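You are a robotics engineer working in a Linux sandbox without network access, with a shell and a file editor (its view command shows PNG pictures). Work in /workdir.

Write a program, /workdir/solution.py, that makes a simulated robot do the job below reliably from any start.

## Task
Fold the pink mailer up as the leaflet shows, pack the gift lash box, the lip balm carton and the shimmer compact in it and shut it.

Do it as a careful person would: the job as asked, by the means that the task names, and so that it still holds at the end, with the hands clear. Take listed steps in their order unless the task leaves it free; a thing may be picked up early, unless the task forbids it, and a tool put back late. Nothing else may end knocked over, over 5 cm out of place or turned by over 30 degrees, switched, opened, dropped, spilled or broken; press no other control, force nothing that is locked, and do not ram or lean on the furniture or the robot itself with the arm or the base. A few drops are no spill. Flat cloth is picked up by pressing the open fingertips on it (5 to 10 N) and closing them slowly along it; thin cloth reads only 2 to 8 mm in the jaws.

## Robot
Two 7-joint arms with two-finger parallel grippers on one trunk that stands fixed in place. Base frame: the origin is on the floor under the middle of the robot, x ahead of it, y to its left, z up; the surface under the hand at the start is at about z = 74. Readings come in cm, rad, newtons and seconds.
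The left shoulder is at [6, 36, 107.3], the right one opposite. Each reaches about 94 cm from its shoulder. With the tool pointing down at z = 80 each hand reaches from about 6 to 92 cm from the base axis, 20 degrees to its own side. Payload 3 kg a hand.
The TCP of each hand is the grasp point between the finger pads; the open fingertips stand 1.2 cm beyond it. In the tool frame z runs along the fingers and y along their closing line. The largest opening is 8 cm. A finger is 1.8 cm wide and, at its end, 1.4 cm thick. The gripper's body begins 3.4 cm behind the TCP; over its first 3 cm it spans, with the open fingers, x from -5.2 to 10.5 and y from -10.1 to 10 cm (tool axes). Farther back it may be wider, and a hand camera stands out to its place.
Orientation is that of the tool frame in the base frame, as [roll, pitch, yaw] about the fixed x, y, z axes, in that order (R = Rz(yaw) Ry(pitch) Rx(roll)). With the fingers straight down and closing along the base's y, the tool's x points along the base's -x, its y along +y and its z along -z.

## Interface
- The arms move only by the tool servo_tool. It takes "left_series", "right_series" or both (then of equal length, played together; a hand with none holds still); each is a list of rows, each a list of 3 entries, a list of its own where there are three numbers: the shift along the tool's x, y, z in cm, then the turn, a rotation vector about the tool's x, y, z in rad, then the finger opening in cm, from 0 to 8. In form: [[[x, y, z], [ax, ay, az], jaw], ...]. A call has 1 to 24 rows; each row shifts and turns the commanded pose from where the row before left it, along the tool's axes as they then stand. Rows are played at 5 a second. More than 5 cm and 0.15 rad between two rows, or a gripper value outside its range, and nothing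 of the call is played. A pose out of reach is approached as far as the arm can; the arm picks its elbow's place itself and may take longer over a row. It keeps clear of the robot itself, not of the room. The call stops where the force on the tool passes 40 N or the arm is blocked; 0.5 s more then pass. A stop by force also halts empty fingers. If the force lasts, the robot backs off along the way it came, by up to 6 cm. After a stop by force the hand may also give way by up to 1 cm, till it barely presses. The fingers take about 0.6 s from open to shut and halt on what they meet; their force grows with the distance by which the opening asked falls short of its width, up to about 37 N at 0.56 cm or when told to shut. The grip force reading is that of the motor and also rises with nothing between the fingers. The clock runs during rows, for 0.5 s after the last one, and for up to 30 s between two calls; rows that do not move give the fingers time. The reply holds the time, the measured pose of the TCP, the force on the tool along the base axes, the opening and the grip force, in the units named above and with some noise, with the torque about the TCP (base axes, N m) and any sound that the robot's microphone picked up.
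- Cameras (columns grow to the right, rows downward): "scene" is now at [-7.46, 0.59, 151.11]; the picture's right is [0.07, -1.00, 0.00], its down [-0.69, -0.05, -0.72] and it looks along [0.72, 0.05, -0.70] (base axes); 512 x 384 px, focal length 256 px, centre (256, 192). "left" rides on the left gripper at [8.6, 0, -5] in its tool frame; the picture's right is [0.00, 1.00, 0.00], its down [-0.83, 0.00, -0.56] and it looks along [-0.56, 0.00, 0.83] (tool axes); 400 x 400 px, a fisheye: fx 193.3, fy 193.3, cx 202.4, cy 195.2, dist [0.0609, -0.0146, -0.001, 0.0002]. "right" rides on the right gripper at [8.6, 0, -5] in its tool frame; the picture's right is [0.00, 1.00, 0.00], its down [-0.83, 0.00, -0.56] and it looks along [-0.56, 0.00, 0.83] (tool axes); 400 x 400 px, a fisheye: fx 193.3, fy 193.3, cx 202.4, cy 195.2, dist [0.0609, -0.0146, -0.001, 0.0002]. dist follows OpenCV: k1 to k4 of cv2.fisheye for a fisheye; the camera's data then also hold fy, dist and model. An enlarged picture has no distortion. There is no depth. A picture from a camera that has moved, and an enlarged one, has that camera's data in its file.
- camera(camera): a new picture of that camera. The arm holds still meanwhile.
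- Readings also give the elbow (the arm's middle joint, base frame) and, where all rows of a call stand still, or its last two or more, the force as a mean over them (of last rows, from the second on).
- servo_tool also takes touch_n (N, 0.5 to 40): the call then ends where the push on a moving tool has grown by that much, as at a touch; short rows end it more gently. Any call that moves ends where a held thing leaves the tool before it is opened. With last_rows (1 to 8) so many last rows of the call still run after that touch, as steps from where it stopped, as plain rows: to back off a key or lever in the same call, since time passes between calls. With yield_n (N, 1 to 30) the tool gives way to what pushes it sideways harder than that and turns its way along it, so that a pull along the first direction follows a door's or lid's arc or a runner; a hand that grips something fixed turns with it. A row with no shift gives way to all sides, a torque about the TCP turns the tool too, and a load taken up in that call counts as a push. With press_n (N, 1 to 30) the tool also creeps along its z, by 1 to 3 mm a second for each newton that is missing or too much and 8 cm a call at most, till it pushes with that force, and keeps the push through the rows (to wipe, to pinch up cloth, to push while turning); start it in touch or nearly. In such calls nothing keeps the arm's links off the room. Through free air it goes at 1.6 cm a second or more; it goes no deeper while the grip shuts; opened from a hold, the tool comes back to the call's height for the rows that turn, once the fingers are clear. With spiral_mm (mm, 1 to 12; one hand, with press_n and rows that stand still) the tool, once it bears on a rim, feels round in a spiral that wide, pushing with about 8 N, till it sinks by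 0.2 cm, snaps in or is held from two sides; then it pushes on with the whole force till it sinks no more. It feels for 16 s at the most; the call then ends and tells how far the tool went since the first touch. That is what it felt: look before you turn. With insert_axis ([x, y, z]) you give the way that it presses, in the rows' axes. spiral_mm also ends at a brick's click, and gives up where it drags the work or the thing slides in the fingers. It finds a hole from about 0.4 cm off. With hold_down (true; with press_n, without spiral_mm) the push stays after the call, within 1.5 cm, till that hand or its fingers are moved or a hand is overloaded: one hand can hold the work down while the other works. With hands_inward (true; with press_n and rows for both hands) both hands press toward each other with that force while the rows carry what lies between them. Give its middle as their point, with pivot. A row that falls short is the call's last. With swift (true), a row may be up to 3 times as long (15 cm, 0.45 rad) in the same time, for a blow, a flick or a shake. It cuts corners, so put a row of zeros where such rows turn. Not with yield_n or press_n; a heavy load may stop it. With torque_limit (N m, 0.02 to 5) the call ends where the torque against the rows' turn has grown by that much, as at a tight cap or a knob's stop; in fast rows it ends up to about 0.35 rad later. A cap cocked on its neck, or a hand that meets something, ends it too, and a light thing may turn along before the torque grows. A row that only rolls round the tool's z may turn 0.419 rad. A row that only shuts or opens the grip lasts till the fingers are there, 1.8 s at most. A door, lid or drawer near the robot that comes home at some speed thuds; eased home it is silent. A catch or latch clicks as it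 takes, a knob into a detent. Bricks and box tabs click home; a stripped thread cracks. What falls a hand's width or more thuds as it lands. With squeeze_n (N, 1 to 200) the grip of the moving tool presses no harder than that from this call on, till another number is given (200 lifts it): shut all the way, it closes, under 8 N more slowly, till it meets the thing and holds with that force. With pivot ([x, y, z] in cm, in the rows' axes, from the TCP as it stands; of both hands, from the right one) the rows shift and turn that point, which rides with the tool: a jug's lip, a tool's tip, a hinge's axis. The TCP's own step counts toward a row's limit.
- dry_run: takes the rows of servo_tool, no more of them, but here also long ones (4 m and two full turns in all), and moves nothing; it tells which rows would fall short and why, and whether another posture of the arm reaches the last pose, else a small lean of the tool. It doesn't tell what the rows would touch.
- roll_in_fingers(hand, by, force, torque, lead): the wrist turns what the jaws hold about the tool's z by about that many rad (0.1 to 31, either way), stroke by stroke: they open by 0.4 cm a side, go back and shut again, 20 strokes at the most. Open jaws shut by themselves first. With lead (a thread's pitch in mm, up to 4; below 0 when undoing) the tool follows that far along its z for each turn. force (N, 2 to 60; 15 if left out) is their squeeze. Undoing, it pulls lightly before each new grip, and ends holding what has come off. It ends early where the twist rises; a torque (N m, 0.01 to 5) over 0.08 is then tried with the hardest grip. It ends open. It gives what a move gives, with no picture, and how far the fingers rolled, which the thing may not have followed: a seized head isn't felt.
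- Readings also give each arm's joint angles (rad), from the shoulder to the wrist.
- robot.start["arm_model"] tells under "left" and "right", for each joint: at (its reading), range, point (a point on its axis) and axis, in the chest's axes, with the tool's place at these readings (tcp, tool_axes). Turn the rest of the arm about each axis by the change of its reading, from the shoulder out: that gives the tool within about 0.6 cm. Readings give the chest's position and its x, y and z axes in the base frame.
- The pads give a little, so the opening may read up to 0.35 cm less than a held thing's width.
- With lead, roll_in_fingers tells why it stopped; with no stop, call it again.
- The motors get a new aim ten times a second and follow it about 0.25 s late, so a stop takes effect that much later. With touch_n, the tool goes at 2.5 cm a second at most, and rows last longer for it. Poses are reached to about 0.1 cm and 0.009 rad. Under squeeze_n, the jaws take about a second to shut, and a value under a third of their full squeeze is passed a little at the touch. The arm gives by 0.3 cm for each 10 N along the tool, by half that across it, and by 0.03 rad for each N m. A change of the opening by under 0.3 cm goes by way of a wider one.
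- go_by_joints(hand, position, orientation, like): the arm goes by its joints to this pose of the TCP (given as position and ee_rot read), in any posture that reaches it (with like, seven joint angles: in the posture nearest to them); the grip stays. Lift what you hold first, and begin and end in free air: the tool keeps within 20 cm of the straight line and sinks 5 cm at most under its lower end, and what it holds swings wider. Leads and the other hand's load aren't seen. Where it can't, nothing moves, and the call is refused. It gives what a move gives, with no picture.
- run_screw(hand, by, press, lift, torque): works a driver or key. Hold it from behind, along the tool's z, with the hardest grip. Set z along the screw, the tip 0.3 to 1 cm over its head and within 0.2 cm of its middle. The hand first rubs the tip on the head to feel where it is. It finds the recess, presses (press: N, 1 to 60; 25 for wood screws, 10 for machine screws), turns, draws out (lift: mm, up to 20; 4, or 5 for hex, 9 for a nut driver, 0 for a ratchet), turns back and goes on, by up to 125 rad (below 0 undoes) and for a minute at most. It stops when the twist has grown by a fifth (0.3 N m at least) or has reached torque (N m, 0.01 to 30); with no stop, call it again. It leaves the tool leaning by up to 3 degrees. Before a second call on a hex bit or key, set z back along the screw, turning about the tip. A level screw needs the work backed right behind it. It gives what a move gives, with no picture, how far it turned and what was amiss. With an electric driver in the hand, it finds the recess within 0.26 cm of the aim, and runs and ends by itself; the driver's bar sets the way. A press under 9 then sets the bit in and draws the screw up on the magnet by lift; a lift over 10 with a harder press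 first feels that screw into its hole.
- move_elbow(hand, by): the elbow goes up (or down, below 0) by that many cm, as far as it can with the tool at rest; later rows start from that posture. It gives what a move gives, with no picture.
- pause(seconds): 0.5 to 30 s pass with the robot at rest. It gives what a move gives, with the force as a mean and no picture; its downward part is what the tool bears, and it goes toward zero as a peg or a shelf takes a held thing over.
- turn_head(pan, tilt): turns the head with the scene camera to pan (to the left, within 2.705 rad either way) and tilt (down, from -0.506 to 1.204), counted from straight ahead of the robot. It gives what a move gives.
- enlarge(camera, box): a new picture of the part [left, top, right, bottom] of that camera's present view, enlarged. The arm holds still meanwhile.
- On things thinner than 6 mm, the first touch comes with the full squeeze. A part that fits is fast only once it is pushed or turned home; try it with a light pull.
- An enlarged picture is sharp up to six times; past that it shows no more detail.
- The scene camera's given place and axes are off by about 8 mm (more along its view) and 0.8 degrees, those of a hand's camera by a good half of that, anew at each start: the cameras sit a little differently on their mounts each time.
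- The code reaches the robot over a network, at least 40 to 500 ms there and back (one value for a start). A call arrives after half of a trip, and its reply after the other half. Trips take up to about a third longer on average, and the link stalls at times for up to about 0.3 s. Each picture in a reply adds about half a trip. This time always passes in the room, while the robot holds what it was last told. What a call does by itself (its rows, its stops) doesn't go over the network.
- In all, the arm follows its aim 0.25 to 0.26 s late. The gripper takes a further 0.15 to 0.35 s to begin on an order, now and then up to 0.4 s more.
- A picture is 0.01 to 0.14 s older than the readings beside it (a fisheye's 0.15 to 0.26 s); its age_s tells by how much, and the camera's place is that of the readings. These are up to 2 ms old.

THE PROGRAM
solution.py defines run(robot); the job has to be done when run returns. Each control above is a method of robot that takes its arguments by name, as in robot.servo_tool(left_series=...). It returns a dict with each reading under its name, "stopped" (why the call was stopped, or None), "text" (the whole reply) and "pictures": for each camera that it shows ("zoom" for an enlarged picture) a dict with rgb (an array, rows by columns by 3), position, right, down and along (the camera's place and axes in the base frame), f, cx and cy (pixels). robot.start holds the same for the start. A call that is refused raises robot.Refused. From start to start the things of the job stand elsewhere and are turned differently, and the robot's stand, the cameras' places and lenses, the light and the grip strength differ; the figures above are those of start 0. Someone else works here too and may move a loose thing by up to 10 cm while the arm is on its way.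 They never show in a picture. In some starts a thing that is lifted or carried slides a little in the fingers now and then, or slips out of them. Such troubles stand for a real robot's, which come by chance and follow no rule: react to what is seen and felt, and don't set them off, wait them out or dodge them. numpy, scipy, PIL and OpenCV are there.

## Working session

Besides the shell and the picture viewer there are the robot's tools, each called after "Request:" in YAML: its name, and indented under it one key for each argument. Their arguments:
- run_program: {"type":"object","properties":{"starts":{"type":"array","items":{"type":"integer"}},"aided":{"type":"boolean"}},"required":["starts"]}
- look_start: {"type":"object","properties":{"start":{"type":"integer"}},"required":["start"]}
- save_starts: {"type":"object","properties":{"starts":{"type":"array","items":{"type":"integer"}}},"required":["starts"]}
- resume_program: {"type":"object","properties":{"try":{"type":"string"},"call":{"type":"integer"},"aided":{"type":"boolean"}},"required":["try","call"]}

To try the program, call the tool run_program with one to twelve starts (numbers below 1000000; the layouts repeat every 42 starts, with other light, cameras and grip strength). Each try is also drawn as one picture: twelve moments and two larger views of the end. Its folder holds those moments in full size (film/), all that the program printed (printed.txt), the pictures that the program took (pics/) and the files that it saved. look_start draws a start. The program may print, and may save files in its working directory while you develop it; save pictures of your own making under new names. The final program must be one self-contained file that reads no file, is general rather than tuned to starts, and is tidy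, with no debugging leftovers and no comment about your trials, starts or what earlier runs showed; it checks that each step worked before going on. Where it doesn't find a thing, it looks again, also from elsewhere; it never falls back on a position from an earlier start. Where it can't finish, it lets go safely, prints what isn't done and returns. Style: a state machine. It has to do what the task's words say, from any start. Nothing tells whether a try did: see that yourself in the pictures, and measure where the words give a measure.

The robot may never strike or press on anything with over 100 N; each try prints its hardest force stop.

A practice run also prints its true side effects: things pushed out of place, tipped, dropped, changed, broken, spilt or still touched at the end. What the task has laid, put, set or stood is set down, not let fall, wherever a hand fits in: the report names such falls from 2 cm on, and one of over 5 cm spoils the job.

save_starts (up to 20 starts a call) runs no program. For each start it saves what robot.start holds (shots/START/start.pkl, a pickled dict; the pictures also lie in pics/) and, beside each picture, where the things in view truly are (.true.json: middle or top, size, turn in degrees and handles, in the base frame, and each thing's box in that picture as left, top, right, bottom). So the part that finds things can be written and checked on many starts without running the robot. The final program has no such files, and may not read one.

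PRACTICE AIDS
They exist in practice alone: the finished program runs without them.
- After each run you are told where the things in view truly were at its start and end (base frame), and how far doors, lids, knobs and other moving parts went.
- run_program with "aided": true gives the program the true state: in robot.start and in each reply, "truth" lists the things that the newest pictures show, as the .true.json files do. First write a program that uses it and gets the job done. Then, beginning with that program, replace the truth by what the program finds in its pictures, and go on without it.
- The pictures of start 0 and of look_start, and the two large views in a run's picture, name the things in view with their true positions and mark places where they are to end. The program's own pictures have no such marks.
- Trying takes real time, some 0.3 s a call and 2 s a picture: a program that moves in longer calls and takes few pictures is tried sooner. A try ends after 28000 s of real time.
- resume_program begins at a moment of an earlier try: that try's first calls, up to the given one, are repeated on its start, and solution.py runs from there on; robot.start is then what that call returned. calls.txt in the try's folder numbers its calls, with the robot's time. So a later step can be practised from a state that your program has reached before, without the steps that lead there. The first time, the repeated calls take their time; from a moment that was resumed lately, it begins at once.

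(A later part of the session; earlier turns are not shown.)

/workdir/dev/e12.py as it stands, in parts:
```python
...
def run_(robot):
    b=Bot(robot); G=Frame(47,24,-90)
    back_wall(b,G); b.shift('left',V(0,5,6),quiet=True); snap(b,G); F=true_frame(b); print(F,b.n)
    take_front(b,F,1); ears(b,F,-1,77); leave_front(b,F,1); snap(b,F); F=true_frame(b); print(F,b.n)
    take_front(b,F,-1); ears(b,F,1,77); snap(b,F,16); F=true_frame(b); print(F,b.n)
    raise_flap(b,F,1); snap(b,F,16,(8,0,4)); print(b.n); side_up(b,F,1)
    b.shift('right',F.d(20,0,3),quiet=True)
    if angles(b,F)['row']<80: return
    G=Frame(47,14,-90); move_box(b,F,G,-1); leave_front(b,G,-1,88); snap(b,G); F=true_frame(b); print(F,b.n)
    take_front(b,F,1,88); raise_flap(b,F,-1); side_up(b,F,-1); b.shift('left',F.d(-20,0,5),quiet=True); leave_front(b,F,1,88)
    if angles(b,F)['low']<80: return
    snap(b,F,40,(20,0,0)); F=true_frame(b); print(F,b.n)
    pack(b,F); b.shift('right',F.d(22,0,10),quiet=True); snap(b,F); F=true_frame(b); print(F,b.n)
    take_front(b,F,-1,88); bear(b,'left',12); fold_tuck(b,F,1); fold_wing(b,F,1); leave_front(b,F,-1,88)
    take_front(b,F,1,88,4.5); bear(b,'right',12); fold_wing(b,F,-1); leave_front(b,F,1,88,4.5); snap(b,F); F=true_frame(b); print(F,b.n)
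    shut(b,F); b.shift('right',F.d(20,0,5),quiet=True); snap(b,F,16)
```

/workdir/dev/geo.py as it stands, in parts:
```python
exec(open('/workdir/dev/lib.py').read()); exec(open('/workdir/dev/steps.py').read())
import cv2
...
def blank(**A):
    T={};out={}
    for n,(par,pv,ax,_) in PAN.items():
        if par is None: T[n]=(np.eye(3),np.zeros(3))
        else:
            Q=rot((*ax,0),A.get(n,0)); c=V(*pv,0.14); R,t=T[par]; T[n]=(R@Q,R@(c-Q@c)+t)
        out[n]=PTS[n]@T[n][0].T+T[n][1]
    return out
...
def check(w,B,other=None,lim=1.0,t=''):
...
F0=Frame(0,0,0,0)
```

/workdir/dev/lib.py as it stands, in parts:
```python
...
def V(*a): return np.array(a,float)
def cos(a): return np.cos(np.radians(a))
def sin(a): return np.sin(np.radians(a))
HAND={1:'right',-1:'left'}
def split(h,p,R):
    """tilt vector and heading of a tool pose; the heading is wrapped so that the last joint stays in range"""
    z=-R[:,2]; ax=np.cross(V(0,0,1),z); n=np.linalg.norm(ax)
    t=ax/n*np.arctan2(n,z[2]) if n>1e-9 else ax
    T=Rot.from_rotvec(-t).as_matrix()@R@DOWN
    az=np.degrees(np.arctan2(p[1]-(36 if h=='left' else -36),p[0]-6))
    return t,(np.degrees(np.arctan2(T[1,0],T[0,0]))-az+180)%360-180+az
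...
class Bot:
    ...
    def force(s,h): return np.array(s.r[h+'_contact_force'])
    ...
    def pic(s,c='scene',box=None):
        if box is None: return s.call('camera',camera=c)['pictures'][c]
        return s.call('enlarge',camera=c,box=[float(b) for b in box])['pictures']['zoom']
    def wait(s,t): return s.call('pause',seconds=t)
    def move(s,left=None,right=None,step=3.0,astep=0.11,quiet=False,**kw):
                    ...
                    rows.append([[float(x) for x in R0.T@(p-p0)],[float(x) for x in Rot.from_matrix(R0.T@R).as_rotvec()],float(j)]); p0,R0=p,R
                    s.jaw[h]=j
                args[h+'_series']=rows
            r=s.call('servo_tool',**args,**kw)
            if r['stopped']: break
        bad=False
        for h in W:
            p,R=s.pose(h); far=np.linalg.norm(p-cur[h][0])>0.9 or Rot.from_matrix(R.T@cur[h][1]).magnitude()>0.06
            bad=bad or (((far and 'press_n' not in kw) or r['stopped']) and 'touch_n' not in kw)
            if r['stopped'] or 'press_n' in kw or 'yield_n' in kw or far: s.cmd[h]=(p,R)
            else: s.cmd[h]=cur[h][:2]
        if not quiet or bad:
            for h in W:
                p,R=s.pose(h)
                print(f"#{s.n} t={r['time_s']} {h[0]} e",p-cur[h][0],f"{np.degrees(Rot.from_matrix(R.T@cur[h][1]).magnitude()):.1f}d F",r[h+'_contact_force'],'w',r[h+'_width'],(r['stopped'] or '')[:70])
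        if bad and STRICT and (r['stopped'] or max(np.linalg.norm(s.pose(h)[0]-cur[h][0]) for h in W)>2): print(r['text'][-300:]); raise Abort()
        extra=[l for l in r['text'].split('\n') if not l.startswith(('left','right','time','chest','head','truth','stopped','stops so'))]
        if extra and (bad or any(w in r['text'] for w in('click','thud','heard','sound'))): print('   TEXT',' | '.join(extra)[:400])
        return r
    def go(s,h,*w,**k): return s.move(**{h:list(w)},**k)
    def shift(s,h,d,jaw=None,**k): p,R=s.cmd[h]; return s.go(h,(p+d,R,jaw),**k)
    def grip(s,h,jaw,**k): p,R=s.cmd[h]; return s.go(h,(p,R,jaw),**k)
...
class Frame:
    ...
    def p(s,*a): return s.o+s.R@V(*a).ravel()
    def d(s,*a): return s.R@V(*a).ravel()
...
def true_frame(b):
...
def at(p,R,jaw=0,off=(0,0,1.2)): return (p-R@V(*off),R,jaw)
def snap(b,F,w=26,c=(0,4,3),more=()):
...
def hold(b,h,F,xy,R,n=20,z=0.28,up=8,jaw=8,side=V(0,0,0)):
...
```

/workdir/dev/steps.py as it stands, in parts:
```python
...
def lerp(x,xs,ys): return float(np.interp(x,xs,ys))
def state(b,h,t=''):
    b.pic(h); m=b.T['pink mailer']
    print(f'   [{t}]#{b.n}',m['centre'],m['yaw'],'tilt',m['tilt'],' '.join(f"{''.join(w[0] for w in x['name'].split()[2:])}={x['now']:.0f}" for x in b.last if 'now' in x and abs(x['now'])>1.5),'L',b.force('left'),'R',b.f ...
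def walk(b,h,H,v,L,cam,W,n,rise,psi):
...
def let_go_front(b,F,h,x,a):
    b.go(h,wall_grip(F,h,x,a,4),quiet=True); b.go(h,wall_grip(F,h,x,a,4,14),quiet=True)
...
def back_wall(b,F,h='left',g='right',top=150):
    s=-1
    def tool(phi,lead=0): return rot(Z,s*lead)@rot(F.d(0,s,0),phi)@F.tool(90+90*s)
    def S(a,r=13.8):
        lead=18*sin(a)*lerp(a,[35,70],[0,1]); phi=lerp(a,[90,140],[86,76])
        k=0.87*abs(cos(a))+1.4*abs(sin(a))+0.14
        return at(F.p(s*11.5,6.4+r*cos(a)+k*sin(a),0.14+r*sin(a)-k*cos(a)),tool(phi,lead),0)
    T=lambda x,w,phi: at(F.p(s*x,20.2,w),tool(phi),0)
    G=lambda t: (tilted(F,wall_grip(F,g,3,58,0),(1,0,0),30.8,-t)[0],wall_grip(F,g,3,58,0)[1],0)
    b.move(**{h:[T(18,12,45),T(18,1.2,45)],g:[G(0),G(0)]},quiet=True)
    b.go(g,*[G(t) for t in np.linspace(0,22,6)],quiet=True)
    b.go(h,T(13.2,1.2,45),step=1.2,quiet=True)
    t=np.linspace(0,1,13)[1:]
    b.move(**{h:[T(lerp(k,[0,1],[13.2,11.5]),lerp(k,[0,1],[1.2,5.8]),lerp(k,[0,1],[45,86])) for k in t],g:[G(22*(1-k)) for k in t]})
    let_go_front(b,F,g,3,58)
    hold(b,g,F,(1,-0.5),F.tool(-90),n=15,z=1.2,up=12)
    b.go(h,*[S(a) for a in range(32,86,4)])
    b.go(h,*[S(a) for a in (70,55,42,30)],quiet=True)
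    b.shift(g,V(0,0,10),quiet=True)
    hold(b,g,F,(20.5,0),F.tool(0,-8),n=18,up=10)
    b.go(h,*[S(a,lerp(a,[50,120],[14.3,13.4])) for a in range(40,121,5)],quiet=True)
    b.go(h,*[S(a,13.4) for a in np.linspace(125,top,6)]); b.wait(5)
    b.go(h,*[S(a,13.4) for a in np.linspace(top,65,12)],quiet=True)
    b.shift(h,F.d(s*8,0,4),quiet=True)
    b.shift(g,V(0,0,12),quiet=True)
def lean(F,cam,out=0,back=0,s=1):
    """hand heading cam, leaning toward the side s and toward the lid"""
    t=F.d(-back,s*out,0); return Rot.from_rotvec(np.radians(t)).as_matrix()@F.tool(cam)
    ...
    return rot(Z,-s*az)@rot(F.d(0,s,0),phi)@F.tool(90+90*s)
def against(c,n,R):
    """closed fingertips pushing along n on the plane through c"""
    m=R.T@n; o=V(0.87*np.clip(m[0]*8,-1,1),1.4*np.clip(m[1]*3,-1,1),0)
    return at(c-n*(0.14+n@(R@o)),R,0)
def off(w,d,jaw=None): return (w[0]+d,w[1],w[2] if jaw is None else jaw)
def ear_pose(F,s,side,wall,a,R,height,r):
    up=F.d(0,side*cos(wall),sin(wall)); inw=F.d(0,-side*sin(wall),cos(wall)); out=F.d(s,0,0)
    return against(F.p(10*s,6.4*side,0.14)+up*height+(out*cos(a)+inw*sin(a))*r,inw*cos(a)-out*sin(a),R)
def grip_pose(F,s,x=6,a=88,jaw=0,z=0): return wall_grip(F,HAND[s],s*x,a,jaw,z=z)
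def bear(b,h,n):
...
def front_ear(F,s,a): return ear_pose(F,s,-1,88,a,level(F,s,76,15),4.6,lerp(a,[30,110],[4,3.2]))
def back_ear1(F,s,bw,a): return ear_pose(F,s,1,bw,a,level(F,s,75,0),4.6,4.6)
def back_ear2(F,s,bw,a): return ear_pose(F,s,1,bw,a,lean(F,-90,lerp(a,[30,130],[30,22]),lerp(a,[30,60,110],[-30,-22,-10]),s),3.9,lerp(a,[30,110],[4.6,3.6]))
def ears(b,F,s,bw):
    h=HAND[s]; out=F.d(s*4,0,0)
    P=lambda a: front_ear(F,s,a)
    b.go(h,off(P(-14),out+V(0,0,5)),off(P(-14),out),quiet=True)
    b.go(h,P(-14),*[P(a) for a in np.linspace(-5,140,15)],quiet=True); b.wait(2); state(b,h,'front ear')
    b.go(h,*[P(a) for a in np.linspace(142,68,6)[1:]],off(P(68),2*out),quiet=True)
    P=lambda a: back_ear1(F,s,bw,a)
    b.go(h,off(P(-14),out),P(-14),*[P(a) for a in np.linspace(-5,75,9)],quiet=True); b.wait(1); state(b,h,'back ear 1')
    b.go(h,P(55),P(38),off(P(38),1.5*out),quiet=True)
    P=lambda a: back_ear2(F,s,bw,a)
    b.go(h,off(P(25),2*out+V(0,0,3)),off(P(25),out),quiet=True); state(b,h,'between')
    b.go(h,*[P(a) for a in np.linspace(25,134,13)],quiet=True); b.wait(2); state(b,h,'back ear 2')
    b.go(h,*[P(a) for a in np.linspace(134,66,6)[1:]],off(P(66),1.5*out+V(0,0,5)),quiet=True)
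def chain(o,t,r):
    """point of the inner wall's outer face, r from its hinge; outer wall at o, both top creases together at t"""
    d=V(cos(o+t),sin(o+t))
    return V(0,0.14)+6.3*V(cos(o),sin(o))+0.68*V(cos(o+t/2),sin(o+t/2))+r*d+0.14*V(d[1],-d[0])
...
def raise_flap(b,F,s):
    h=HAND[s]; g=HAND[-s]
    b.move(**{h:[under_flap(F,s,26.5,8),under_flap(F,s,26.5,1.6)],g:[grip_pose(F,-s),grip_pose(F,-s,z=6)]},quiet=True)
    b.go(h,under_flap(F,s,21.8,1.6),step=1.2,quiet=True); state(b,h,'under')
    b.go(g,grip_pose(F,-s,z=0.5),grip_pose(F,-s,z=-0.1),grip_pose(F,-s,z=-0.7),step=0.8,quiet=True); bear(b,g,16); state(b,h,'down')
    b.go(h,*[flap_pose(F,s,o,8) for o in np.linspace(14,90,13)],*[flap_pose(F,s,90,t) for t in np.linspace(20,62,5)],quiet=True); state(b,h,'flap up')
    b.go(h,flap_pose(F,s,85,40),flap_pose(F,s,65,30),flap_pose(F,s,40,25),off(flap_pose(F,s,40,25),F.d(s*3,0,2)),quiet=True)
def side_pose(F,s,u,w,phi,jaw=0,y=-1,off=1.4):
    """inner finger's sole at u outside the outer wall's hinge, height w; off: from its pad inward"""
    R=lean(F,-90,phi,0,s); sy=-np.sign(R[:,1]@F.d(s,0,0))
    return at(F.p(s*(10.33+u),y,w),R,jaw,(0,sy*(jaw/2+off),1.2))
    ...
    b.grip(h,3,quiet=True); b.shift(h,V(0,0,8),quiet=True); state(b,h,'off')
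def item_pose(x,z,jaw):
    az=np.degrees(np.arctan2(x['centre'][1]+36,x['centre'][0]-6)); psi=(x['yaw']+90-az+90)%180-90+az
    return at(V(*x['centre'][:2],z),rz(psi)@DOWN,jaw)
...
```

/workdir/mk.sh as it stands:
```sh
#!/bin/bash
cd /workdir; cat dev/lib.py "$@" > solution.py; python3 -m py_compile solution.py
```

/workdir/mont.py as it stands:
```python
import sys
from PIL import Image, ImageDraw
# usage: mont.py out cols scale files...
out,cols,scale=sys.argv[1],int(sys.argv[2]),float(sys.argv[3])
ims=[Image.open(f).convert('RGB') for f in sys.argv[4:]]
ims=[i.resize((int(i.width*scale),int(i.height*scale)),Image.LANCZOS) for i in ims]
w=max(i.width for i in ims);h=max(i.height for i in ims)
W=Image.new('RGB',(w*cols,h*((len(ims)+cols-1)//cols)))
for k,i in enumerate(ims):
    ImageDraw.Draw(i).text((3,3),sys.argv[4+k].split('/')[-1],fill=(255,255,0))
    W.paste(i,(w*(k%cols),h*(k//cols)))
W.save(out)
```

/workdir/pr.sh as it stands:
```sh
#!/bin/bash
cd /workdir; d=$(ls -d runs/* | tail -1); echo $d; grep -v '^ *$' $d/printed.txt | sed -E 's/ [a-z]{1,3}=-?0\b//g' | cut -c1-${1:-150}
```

View /workdir/runs/034_start1/film.png

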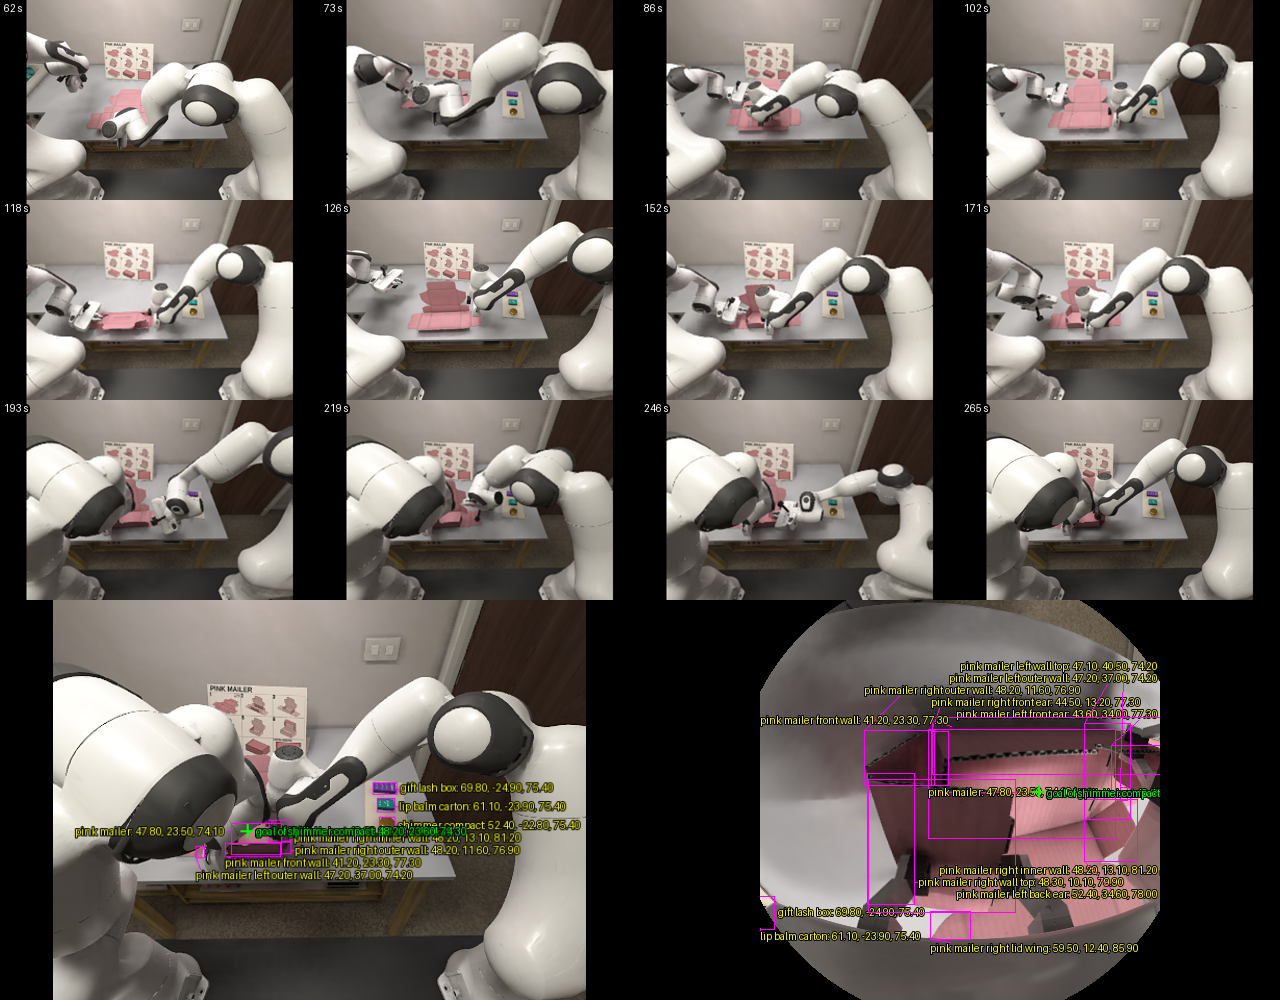

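```bash
cd /workdir && ls runs/034_start1/film; python3 - <<'E'
from PIL import Image
import glob
f=sorted(glob.glob('runs/034_start1/film/*.png'))
im=Image.open(f[4]); print(im.size)
W,H=im.size
a=im.crop((int(W*.1),int(H*.42),int(W*.6),int(H*.75))).resize((900,446),Image.LANCZOS)
b=Image.open('runs/034_start1/pics/095_zoom.png'); print(b.size)
o=Image.new('RGB',(900+595,446)); o.paste(a,(0,0)); o.paste(b.resize((595,446)),(900,0)); o.save('/tmp/a.png')
E
cat runs/034_start1/calls.txt | sed -n '38,46p'
```

```text
00_62s.png
01_73s.png
02_86s.png
03_102s.png
04_118s.png
05_126s.png
06_152s.png
07_171s.png
08_193s.png
09_219s.png
10_246s.png
11_265s.png
(640, 400)
(512, 384)
38 103.3 s servo_tool
39 105.9 s servo_tool
40 110.1 s servo_tool
41 112.1 s servo_tool
42 117.9 s pause
43 121.3 s servo_tool
44 122.7 s servo_tool
45 124.3 s servo_tool
46 125.7 s servo_tool
```

View /tmp/a.png

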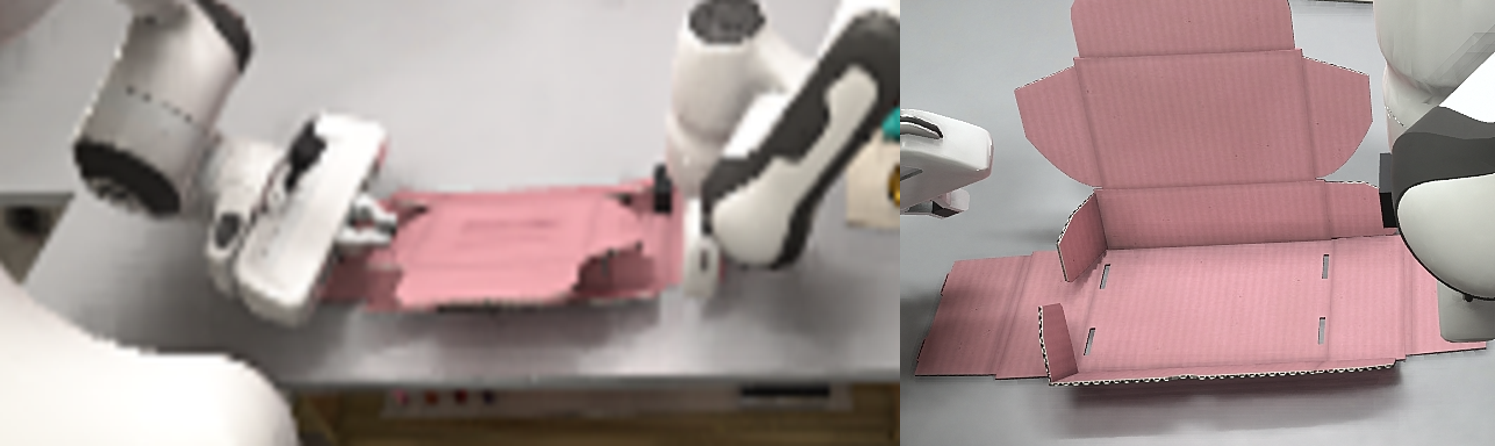

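```bash
cd /workdir
python3 - <<'E'
s=open('/workdir/dev/lib.py').read()
old=s[s.index("            if r['stopped'] or 'press_n' in kw or 'yield_n' in kw or far:"):s.index("        if not quiet or bad:")]
new='''            e=np.linalg.norm(p-cur[h][0]); free=np.linalg.norm(s.force(h))<2.8
            if r['stopped'] or 'yield_n' in kw or (free and (e>0.35 or far)): s.cmd[h]=(p,R)
            elif 'press_n' in kw: s.cmd[h]=(p-V(0,0,kw['press_n']/20),R)
            else: s.cmd[h]=cur[h][:2]
            if free and e>0.35: print('   off',h,p-cur[h][0],r[h+'_joint angles'])
'''
s=s.replace(old,new).replace("bad=bad or (((far and 'press_n' not in kw) or r['stopped'])","bad=bad or (((far and 'press_n' not in kw and np.linalg.norm(s.force(h))<8) or r['stopped'])")
open('/workdir/dev/lib.py','w').write(s)
s=open('/workdir/dev/steps.py').read()
a=s.index('def side_pose'); e=s.index('def item_pose')
s=s[:a]+'''def straddle(F,s,o,t,r,phi,jaw=None,gap=0,y=-1):
    """inner finger on the inner wall; without jaw, the outer finger stands gap outside the upright outer wall"""
    n=V(sin(o+t),-cos(o+t)); P=chain(o,t,r)+n*1.4*max(0,sin(o+t+phi))
    if jaw is None: jaw=(0.14+gap-P[0])/cos(phi)
    R=lean(F,-90,phi,0,s); sy=-np.sign(R[:,1]@F.d(s,0,0))
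    return at(F.p(s*(10.33+P[0]),y,P[1]),R,jaw,(0,sy*jaw/2,1.2))
def side_path(F,s):
    S=lambda *a,**k: straddle(F,s,*a,**k)
    return {'start':[off(S(40,22,3.2,36,5.6),F.d(s*3,0,0))],
     'up':[S(o,24,3.2,lerp(o,[40,90],[36,30]),5.6) for o in np.linspace(40,90,7)],
     'level':[S(90,t,3.2,28,5.6) for t in np.linspace(35,86,8)],
     'in':[S(90,t,3.2,26,gap=g) for t,g in((88,0.9),(90,0.5),(92,0.2),(94,0),(96,0),(98,0))],
     'down':[S(90,t,lerp(t,[100,140],[3.2,3.5]),lerp(t,[100,140],[25,10]),gap=-0.05) for t in np.linspace(103,140,9)],
     'near':[S(90,t,lerp(t,[140,165],[3.5,3.8]),lerp(t,[140,165],[10,0]),gap=-0.05) for t in np.linspace(144,172,8)]}
def side_up(b,F,s):
    h=HAND[s]
    for k,w in side_path(F,s).items(): b.go(h,*w,quiet=True); state(b,h,k)
    b.grip(h,0); b.wait(1); state(b,h,'shut'); snap(b,F,12,(s*8,0,4))
    b.grip(h,3,quiet=True); b.shift(h,V(0,0,8),quiet=True); state(b,h,'off')
'''+s[e:]
s=s.replace('''def state(b,h,t=''):
    b.pic(h); m=b.T['pink mailer']''','''def state(b,h,t=''):
    b.pic(h); m=b.T['pink mailer']; b.last=[x for x in b.last if x['name'].split()[2:3]!=['left' if h=='right' else 'right']]''')
open('/workdir/dev/steps.py','w').write(s)
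s=open('/workdir/dev/e12.py').read()
a=s.index('    b=Bot'); e=s.index('    raise_flap(b,F,1)')
s=s[:a]+'''    b=Bot(robot); b.jaw['left']=0; snap(b,Frame(47.6,23.6,-87.5),16); F=true_frame(b); print(F)
    for h in('left','right'): print(b.r[h+'_joint angles'])
    print([j['range'] for j in robot.start['arm_model']['right']['joints']] if 'arm_model' in robot.start and 'joints' in robot.start['arm_model']['right'] else '')
'''+s[e:]
open('/workdir/dev/e13.py','w').write(s)
E
cat > /tmp/g.py <<'E'
exec(open('/workdir/dev/geo.py').read())
s=-1; H=grip_pose(F0,1,z=-0.1)
P=side_path(F0,s)
for k,i,o,t in (('start',0,44,24),('up',2,57,24),('up',-1,90,24),('level',3,90,57),('level',5,90,71),('level',-1,90,86),('in',-1,90,98),('down',3,90,117),('down',-1,90,140),('near',-1,90,172)):
    check(P[k][i],blank(fw=88,bw=90,lfe=90,lbe=90,low=o,lwt=t/2,liw=t/2),H,t=f'{k} {o} {t} {P[k][i][2]:.1f}')
import pickle
S=pickle.load(open('/workdir/shots/1/start.pkl','rb')); print(S['arm_model'])
E
python3 /tmp/g.py; ./mk.sh dev/steps.py dev/e13.py
```

```text
start 44 24 5.6 
up 57 24 5.6 tip-1/liw=0.2 base-1/liw=0.5
up 90 24 5.6 tip-1/liw=0.2
level 90 57 5.6 tip-1/liw=0.2
level 90 71 5.6 tip-1/liw=0.1
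level 90 86 5.6 tip-1/liw=0.1
in 90 98 4.3 tip-1/liw=0.1 tip+1/low=0.2 tip+1/lfe=0.5 tip+1/lbe=0.8 tip+1/lwt=0.9
down 90 117 3.9 tip+1/low=0.2 tip-1/liw=0.2 tip+1/lfe=0.4 tip+1/lbe=0.8 tip+1/lwt=0.9
down 90 140 3.1 tip+1/low=0.1 tip-1/liw=0.3 tip+1/lfe=0.4 tip+1/lbe=0.8
near 90 172 1.4 tip+1/low=0.1 tip-1/liw=0.2 tip+1/lfe=0.4 base+1/low=0.6 base+1/lwt=0.6 body2/o_block=0.7 cam/liw=0.8
{'left': {'at': [0.13177, 0.24504, 0.08186, 1.96437, -0.02478, 0.93305, 0.22619], 'range': [[-2.86234, 2.86234], [-1.72788, 1.72788], [-2.86234, 2.86234], [0.10472, 3.03687], [-2.86234, 2.86234], [-0.57596, 3.12414], [-3.64774, 2.07694]], 'point': [[6.0, 36.0, 0.0], [6.0, 36.0, 0.0], [13.6, 34.99, 30.66], [21.42, 33.28, 28.66], [56.32, 25.47, 12.42], [56.32, 25.47, 12.42], [64.9, 23.5, 1.72]], 'axis': [[0.0, 0.0, -1.0], [0.1313, 0.9913, 0.0], [-0.2405, 0.0319, -0.9701], [0.2095, 0.9776, -0.0198], [-0.783, 0.1798, 0.5954], [0.2239, 0.9746, 0.0001], [-0.0001, 0.0, 1.0]], 'slides': [False, False, False, False, False, False, False], 'tcp': [64.9, 23.5, -8.28], 'tool_axes': [[-1.0, -0.0004, -0.0001], [-0.0004, 1.0, 0.0], [0.0001, 0.0, -1.0]]}, 'right': {'at': [0.08535, 0.02025, 0.07121, 2.10679, -0.00175, 1.01473, 0.15708], 'range': [[-2.86234, 2.86234], [-1.72788, 1.72788], [-2.86234, 2.86234], [0.10472, 3.03687], [-2.86234, 2.86234], [-0.57596, 3.12414], [-3.64774, 2.07694]], 'point': [[6.0, -36.0, 0.0], [6.0, -36.0, 0.0], [6.64, -35.95, 31.59], [14.78, -34.66, 31.43], [51.3, -28.88, 18.16], [51.3, -28.88, 18.16], [59.99, -27.5, 7.46]], 'axis': [[0.0, 0.0, 1.0], [-0.0852, 0.9964, 0.0], [0.0201, 0.0017, 0.9998], [-0.1558, 0.9878, 0.0014], [0.8388, 0.1331, -0.5279], [-0.1568, 0.9876, 0.0], [0.0, 0.0, -1.0]], 'slides': [False, False, False, False, False, False, False], 'tcp': [59.99, -27.5, -2.54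], 'tool_axes': [[-1.0, -0.0004, 0.0], [-0.0004, 1.0, 0.0], [0.0, 0.0, -1.0]]}}
```

Request:
resume_program:
  try: "034_start1"
  call: 91
  aided: true

```text
start 1: the program ran to its end; ended at 262 s after 22 calls; force stops 1, the hardest at 42 N; side effects: pr box front is still touched; pr box right side is still touched; pr box right inner is still touched; picture: runs/035_start1/film.png
truly, at the start (base frame, cm): pink mailer middle [55.9, 10.0, 74.1], turned -86.0 degrees; gift lash box middle [69.8, -24.9, 75.4], turned -7.0 degrees; pink mailer inside top [56.3, 10.0, 74.3], turned -86.0 degrees; lip balm carton middle [61.1, -23.9, 75.4], turned -7.0 degrees; shimmer compact middle [52.4, -22.8, 75.4], turned -97.0 degrees; pink mailer left back ear middle [64.3, 23.5, 74.1], turned to 0.0 degrees (shut 90.0, open 0.0); pink mailer left lid wing middle [74.1, 23.0, 74.1], turned to 0.0 degrees (shut 90.0, open 0.0); pink mailer left outer wall middle [54.9, 23.4, 74.1], turned to 0.0 degrees (shut 90.0, open 0.0); pink mailer left wall top middle [54.6, 26.9, 74.1], turned to 0.0 degrees (shut 90.0, open 0.0); pink mailer left inner wall middle [54.4, 30.3, 74.1], turned to 0.0 degrees (shut 90.0, open 0.0); pink mailer back wall middle [65.5, 10.7, 74.1], turned to -0.0 degrees (shut 90.0, open 0.0); pink mailer lid middle [74.8, 11.5, 74.1], turned to 0.0 degrees (shut 90.0, open 0.0); gift board middle [61.1, -23.9, 74.3], turned -97.0 degrees; pink mailer left front ear middle [45.6, 22.1, 74.1], turned to -0.0 degrees (shut 90.0, open 0.0); pink mailer tuck flap middle [83.8, 12.2, 74.1], turned to -0.0 degrees (shut 90.0, open 0.0); pink mailer front wall middle [46.5, 9.2, 74.1], turned to 0.0 degrees (shut 90.0, open 0.0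)
truly, at the end (base frame, cm): pink mailer middle [47.9, 24.2, 74.1], turned -87.0 degrees; gift lash box middle [69.8, -24.9, 75.4], turned -7.0 degrees; pink mailer inside top [48.3, 24.2, 74.3], turned -87.0 degrees; lip balm carton middle [61.1, -23.9, 75.4], turned -7.0 degrees; shimmer compact middle [52.4, -22.8, 75.4], turned -97.0 degrees; pink mailer right wall top middle [48.4, 14.0, 80.8], turned to 16.5 degrees (shut 90.0, open 0.0); pink mailer right inner wall middle [48.3, 17.2, 80.7], turned to 79.8 degrees (shut 90.0, open 0.0); pink mailer right outer wall middle [48.4, 13.9, 77.3], turned to 90.4 degrees (shut 90.0, open 0.0); pink mailer right front ear middle [44.7, 14.0, 77.3], turned to 90.1 degrees (shut 90.0, open 0.0); pink mailer left front ear middle [43.6, 34.5, 77.3], turned to 78.1 degrees (shut 90.0, open 0.0); pink mailer front wall middle [41.3, 23.8, 77.3], turned to 86.6 degrees (shut 90.0, open 0.0); pink mailer right back ear middle [53.4, 14.6, 78.1], turned to 92.9 degrees (shut 90.0, open 0.0); pink mailer left outer wall middle [47.3, 37.6, 74.2], turned to 0.2 degrees (shut 90.0, open 0.0); pink mailer left back ear middle [52.5, 35.2, 78.0], turned to 72.5 degrees (shut 90.0, open 0.0); pink mailer back wall middle [55.6, 24.5, 77.0], turned to 65.7 degrees (shut 90.0, open 0.0); pink mailer right lid wing middle [59.8, 13.2, 85.8], turned to 0.0 degrees (shut 90.0, open 0.0)
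truly, parts that move: pink mailer left back ear turns from 90 (shut) to 0 (open) degrees: 0 at the start, -6.7 to 129.9 on the way, 72.5 at the end; pink mailer left lid wing turns from 90 (shut) to 0 (open) degrees: 0 at the start, 0 to 13.5 on the way, 1.3 at the end; pink mailer left outer wall turns from 90 (shut) to 0 (open) degrees: 0 at the start, 0 to 0.6 on the way, 0.2 at the end; pink mailer left wall top turns from 90 (shut) to 0 (open) degrees: 0 at the start, 0 to 0 on the way, 0 at the end; pink mailer left inner wall turns from 90 (shut) to 0 (open) degrees: 0 at the start, 0 to 0 on the way, -0 at the end; pink mailer back wall turns from 90 (shut) to 0 (open) degrees: -0 at the start, -0 to 121.2 on the way, 65.7 at the end; pink mailer lid turns from 90 (shut) to 0 (open) degrees: 0 at the start, 0 to 15.2 on the way, 2.8 at the end; pink mailer left front ear turns from 90 (shut) to 0 (open) degrees: -0 at the start, -0 to 138.7 on the way, 78.1 at the end
```

```bash
cd /workdir; ./pr.sh 190; ls runs/035_start1/pics
```

```text
runs/035_start1
   snap#2 [47.6, 23.7, 74.2] -88.0 tilt 1 lfe=78 fw=87 rbe=62 lbe=73 rfe=75
Frame(47.60,23.74,-87.80)
[-1.611, -0.499, 2.096, 2.731, 1.328, 0.421, -2.281]
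[0.316, 0.634, 0.499, 1.827, 2.52, -0.192, -1.96]
   [under]#5 [47.1, 23.8, 77.1] -88.0 tilt 27 fw=61 rfe=75 rbe=62 L [0.8 0.  1.1] R [-0.3 -0.5 -0.3]
   bear [-0.5 -3.  18.6]
   [down]#9 [47.8, 23.8, 74.2] -88.0 tilt 0 riw=5 fw=88 rwt=6 row=10 rfe=75 rbe=62 bw=68 L [-0.5 -3.  18.6] R [-0.2 -1.  -0.9]
   [flap up]#11 [47.8, 23.8, 74.2] -88.0 tilt 0 riw=25 rwt=37 fw=87 rfe=90 row=90 rbe=96 bw=65 L [-0.9 -0.9 17.2] R [-0.3 -4.6  1.2]
   snap#13 [47.8, 23.8, 74.1] -88.0 tilt 0 lfe=78 fw=87 riw=9 rwt=17 lbe=72 row=43 rfe=83 rbe=63 bw=65
13
   [start]#15 [47.8, 23.8, 74.1] -88.0 tilt 0 fw=87 riw=9 rwt=17 row=42 rfe=83 rbe=63 bw=65 L [-0.3 -1.1 17.8] R [-0.1  0.1  0. ]
   [up]#17 [47.8, 23.8, 74.1] -88.0 tilt 0 riw=12 rwt=23 fw=87 row=86 rfe=89 rbe=88 L [-0.5 -1.2 18.6] R [ 0.  -1.   0.4]
   [level]#19 [47.8, 23.8, 74.1] -88.0 tilt 0 rwt=25 riw=63 row=90 rfe=90 fw=87 rbe=94 L [ 0.  -0.8 18.3] R [-0.6 -3.1  5. ]
   [in]#21 [47.8, 23.8, 74.1] -88.0 tilt 0 rwt=20 riw=74 row=90 rfe=90 fw=87 rbe=93 bw=65 L [-0.4 -0.7 19.1] R [-0.3 -4.6 10.1]
#22 t=262.3 r e [0.35 0.33 2.5 ] 5.8d F [0.5, -2.3, 5.3] w 4.18 stopped in row 9 (right hand): the force on the tool passed its limit 
xes: [[1.0, 0.0, 0.0003], [0.0, 1.0, 0.0001], [-0.0003, -0.0001, 1.0]]
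head pan, tilt: [-0.014, 0.831]
stops so far: 1, the hardest at 42 N
stopped in row 9 (right hand): the force on the tool passed its limit at 42 N (the readings are from after the stop); the commanded pose is now the measured one
ABORT
122_zoom.json
122_zoom.png
123_scene.json
123_scene.png
124_zoom.json
124_zoom.png
127_right.json
127_right.png
132_right.json
132_right.png
134_right.json
134_right.png
136_zoom.json
136_zoom.png
138_right.json
138_right.png
141_right.json
141_right.png
143_right.json
143_right.png
145_right.json
145_right.png
```

```bash
cd /workdir && python3 mont.py /tmp/a.png 3 1.3 runs/035_start1/pics/141_right.png runs/035_start1/pics/145_right.png runs/035_start1/pics/136_zoom.png
```

```text
(no output)
```

View /tmp/a.png

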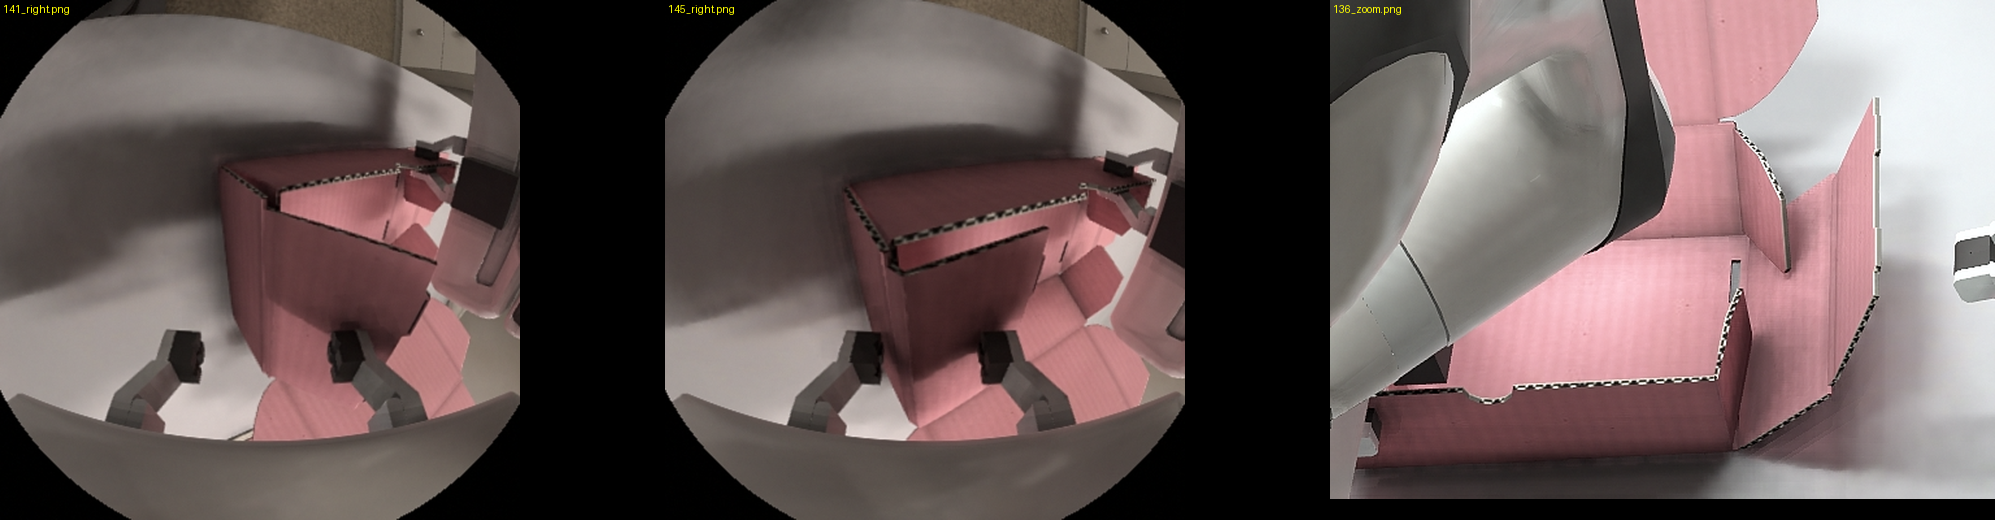

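```bash
cd /workdir
python3 - <<'E'
s=open('/workdir/dev/steps.py').read()
s=s.replace("'L',b.force('left'),'R',b.force('right'))","'L',b.force('left'),'R',b.force('right'),np.round(b.r[h+'_joint angles'],1) if q else '')").replace("def state(b,h,t=''):","def state(b,h,t='',q=False):")
a=s.index("    let_go_front(b,F,g,3,58)"); e=s.index("def lean(")
s=s[:a]+'''    let_go_front(b,F,g,3,58); state(b,h,'let go')
    hold(b,g,F,(1,-0.5),F.tool(-90),n=15,z=1.2,up=12); state(b,h,'held')
    b.go(h,*[S(a) for a in range(32,86,4)],quiet=True)
    b.go(h,*[S(a) for a in (70,55,42,30)],quiet=True); state(b,h,'back off')
    b.shift(g,V(0,0,10),quiet=True)
    hold(b,g,F,(20.5,0),F.tool(0,-8),n=18,up=10); state(b,h,'held 2')
    b.go(h,*[S(a,lerp(a,[50,120],[14.3,13.4])) for a in range(40,141,5)],quiet=True); state(b,h,'140')
    P=lambda a: press_pose(F,a)
    b.shift(g,V(0,0,4),quiet=True); b.go(g,at(F.p(21,4,12),F.tool(10),8),at(F.p(19,10,12),F.tool(90),8),off(P(118),F.d(0,2,3)),quiet=True); state(b,g,'above',1)
    b.go(g,*[P(a) for a in np.linspace(118,166,13)],quiet=True); state(b,g,'pressed'); b.wait(9); state(b,g,'pressed')
    b.go(g,*[P(a) for a in np.linspace(166,118,9)],off(P(118),F.d(0,2,3)),at(F.p(21,10,12),F.tool(90),8),at(F.p(28,0,16),F.tool(0),8),quiet=True)
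    b.go(h,*[S(a,13.4) for a in np.linspace(140,75,14)],quiet=True); state(b,h,'rest')
    b.shift(h,F.d(s*8,0,4),quiet=True)
def press_pose(F,a): return against(F.p(3,6.4+5.2*cos(a),0.14+5.2*sin(a)),F.d(0,-sin(a),cos(a)),F.tool(90),8)
'''+s[e:]
s=s.replace('''def against(c,n,R):
    """closed fingertips pushing along n on the plane through c"""
    m=R.T@n; o=V(0.87*np.clip(m[0]*8,-1,1),1.4*np.clip(m[1]*3,-1,1),0)
    return at(c-n*(0.14+n@(R@o)),R,0)''','''def against(c,n,R,jaw=0,one=None):
    """fingertips pushing along n on the plane through c; one: direction of the only finger that touches"""
    m=R.T@n; o=V(0.87*np.clip(m[0]*8,-1,1),(1.4 if one is None else 0.7)*np.clip(m[1]*3,-1,1),0)
    return at(c-n*(0.14+n@(R@o)),R,jaw,(0,0 if one is None else np.sign(R[:,1]@one)*(jaw/2+0.7),1.2))''')
s=s.replace("def ear_pose(F,s,side,wall,a,R,height,r):","def ear_pose(F,s,side,wall,a,R,height,r,*k):").replace("inw*cos(a)-out*sin(a),R)\n","inw*cos(a)-out*sin(a),R,*k)\n")
a=s.index("def back_ear2"); e=s.index("def ears(")
s=s[:a]+"def back_ear2(F,s,bw,a): return ear_pose(F,s,1,bw,a,lean(F,-90,lerp(a,[90,140],[12,20]),-28,s),4.0,lerp(a,[30,110],[4.4,3.5]),8,F.d(-s,0,0))\n"+s[e:]
s=s.replace("b.go(h,off(P(25),2*out+V(0,0,3)),off(P(25),out),quiet=True); state(b,h,'between')","b.go(h,at(F.p(s*23,0,9),F.tool(-90),8),off(P(25),out+V(0,0,2)),off(P(25),out),quiet=True); state(b,h,'between',1)")
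s=s.replace("state(b,h,'back ear 2')","state(b,h,'back ear 2',1)").replace("off(P(66),1.5*out+V(0,0,5)),quiet=True)","off(P(66),out+V(0,0,2)),at(F.p(s*23,-1,10),F.tool(-90),0),quiet=True)")
s=s.replace("25,134,13","25,138,13").replace("134,66,6","138,66,6").replace("-5,140,15","-5,145,15").replace("142,68,6","145,70,6")
open('/workdir/dev/steps.py','w').write(s)
s=open('/workdir/dev/e12.py').read().replace('ears(b,F,-1,77)','ears(b,F,-1,89)').replace('ears(b,F,1,77)','ears(b,F,1,87)')
open('/workdir/dev/e12.py','w').write(s)
E
cat > /tmp/g.py <<'E'
exec(open('/workdir/dev/geo.py').read())
s=-1; H=grip_pose(F0,1,z=-0.1)
for a in (-14,30,60,75): check(back_ear1(F0,s,89,a),blank(fw=88,bw=96,l=4,lfe=80,lbe=max(a,0)),H,t=f'be1 {a}')
for a in (25,40,60,80,100,120,138): check(back_ear2(F0,s,89,a),blank(fw=88,bw=90,l=2,lfe=80,lbe=max(a,36)),H,t=f'be2 {a}')
for a in (0,60,110,145): check(front_ear(F0,s,a),blank(fw=88,bw=94,l=2,lfe=a),H,t=f'fe {a}')
for a in (118,130,145,163): check(press_pose(F0,a),blank(fw=50,bw=max(a,132),l=10 if a<133 else 0),t=f'press {a}')
E
python3 /tmp/g.py
```

```text
be1 -14 
be1 30 tip+1/lbe=0.7
be1 60 cam/llw=0.3 tip+1/lbe=0.7
be1 75 cam/llw=-0.3 tip+1/lbe=0.5 tip-1/lbe=0.6
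be2 25 tip-1/lbe=0.5 base-1/lbe=0.6 body/llw=0.9
be2 40 tip-1/lbe=-0.1 base-1/lbe=1.0
be2 60 tip-1/lbe=0.1
be2 80 tip-1/lbe=0.2
be2 100 tip-1/lbe=0.2
be2 120 tip-1/lbe=0.3 tip+1/liw=0.9 tip+1/table=1.0
be2 138 tip-1/lbe=0.1 tip+1/liw=0.4 tip+1/lwt=0.5 tip+1/table=0.5 block/llw=0.7 tip+1/low=0.7 cam/lfe=0.8
fe 0 tip-1/lfe=0.2
fe 60 tip-1/lfe=0.1 tip+1/lfe=0.5
fe 110 tip+1/lfe=0.3 tip-1/lfe=1.0
fe 145 base+1/lfe=-0.1 base+1/fw=-0.1 tip+1/lfe=0.1 body/lbe=0.9
press 118 
press 130 tip+1/bw=0.4 tip-1/bw=0.4 tip+1/l=0.6 tip-1/l=0.6
press 145 tip+1/bw=0.2 tip-1/bw=0.2 tip+1/l=0.4 tip-1/l=0.4 tip+1/rlw=0.9
press 163 tip+1/bw=0.1 tip-1/bw=0.1 tip+1/l=0.3 tip-1/l=0.3 tip+1/rlw=0.9
```

```bash
cd /workdir && sed -i 's/\[90,140\],\[12,20\]/[90,140],[12,18]/; s/-5,145,15/-5,142,15/; s/-5,75,9/-5,72,9/' dev/steps.py && ./mk.sh dev/steps.py dev/e12.py
```

```text
(no output)
```

Request:
resume_program:
  try: "031_start1"
  call: 23
  aided: true

```text
start 1: the program ran to its end; ended at 238 s after 71 calls; force stops 0; side effects: pr box front is still touched; picture: runs/036_start1/film.png
truly, at the start (base frame, cm): pink mailer middle [55.9, 10.0, 74.1], turned -86.0 degrees; gift lash box middle [69.8, -24.9, 75.4], turned -7.0 degrees; pink mailer inside top [56.3, 10.0, 74.3], turned -86.0 degrees; lip balm carton middle [61.1, -23.9, 75.4], turned -7.0 degrees; shimmer compact middle [52.4, -22.8, 75.4], turned -97.0 degrees; pink mailer left back ear middle [64.3, 23.5, 74.1], turned to 0.0 degrees (shut 90.0, open 0.0); pink mailer left lid wing middle [74.1, 23.0, 74.1], turned to 0.0 degrees (shut 90.0, open 0.0); pink mailer left outer wall middle [54.9, 23.4, 74.1], turned to 0.0 degrees (shut 90.0, open 0.0); pink mailer left wall top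 middle [54.6, 26.9, 74.1], turned to 0.0 degrees (shut 90.0, open 0.0); pink mailer left inner wall middle [54.4, 30.3, 74.1], turned to 0.0 degrees (shut 90.0, open 0.0); pink mailer back wall middle [65.5, 10.7, 74.1], turned to -0.0 degrees (shut 90.0, open 0.0); pink mailer lid middle [74.8, 11.5, 74.1], turned to 0.0 degrees (shut 90.0, open 0.0); gift board middle [61.1, -23.9, 74.3], turned -97.0 degrees; pink mailer left front ear middle [45.6, 22.1, 74.1], turned to -0.0 degrees (shut 90.0, open 0.0); pink mailer tuck flap middle [83.8, 12.2, 74.1], turned to -0.0 degrees (shut 90.0, open 0.0); pink mailer front wall middle [46.5, 9.2, 74.1], turned to 0.0 degrees (shut 90.0, open 0.0)
truly, at the end (base frame, cm): pink mailer middle [47.4, 24.2, 74.2], turned -84.0 degrees; gift lash box middle [69.8, -24.9, 75.4], turned -7.0 degrees; pink mailer inside top [47.8, 24.2, 74.3], turned -84.0 degrees; lip balm carton middle [61.1, -23.9, 75.4], turned -7.0 degrees; pink mailer right inner wall middle [49.6, 3.9, 74.2], turned to 0.3 degrees (shut 90.0, open 0.0); pink mailer left front ear middle [42.6, 34.2, 77.4], turned to 80.8 degrees (shut 90.0, open 0.0); pink mailer front wall middle [40.9, 23.5, 77.3], turned to 87.2 degrees (shut 90.0, open 0.0); pink mailer right wall top middle [49.2, 7.3, 74.2], turned to -0.4 degrees (shut 90.0, open 0.0); pink mailer right outer wall middle [48.8, 10.8, 74.2], turned to 0.2 degrees (shut 90.0, open 0.0); pink mailer right front ear middle [44.8, 13.3, 77.4], turned to 78.3 degrees (shut 90.0, open 0.0); pink mailer left outer wall middle [46.0, 37.6, 74.2], turned to 0.1 degrees (shut 90.0, open 0.0); pink mailer right back ear middle [56.9, 13.0, 77.2], turned to -41.4 degrees (shut 90.0, open 0.0); pink mailer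 left wall top middle [45.6, 41.1, 74.2], turned to 0.0 degrees (shut 90.0, open 0.0); pink mailer right lid wing middle [54.6, 13.3, 86.8], turned to 0.0 degrees (shut 90.0, open 0.0); pink mailer back wall middle [53.7, 24.9, 77.3], turned to 91.6 degrees (shut 90.0, open 0.0); pink mailer left lid wing middle [52.1, 36.3, 86.8], turned to 1.4 degrees (shut 90.0, open 0.0)
truly, parts that move: pink mailer left back ear turns from 90 (shut) to 0 (open) degrees: 0 at the start, -74.9 to 0.9 on the way, -41.7 at the end; pink mailer left lid wing turns from 90 (shut) to 0 (open) degrees: 0 at the start, 0 to 12.4 on the way, 1.4 at the end; pink mailer left outer wall turns from 90 (shut) to 0 (open) degrees: 0 at the start, 0 to 0.6 on the way, 0.1 at the end; pink mailer left wall top turns from 90 (shut) to 0 (open) degrees: 0 at the start, 0 to 0.1 on the way, 0 at the end; pink mailer left inner wall turns from 90 (shut) to 0 (open) degrees: 0 at the start, 0 to 0 on the way, 0 at the end; pink mailer back wall turns from 90 (shut) to 0 (open) degrees: -0 at the start, -0 to 161.1 on the way, 91.6 at the end; pink mailer lid turns from 90 (shut) to 0 (open) degrees: 0 at the start, 0 to 9.6 on the way, 0.6 at the end; pink mailer left front ear turns from 90 (shut) to 0 (open) degrees: -0 at the start, -0 to 142.6 on the way, 80.8 at the end
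```

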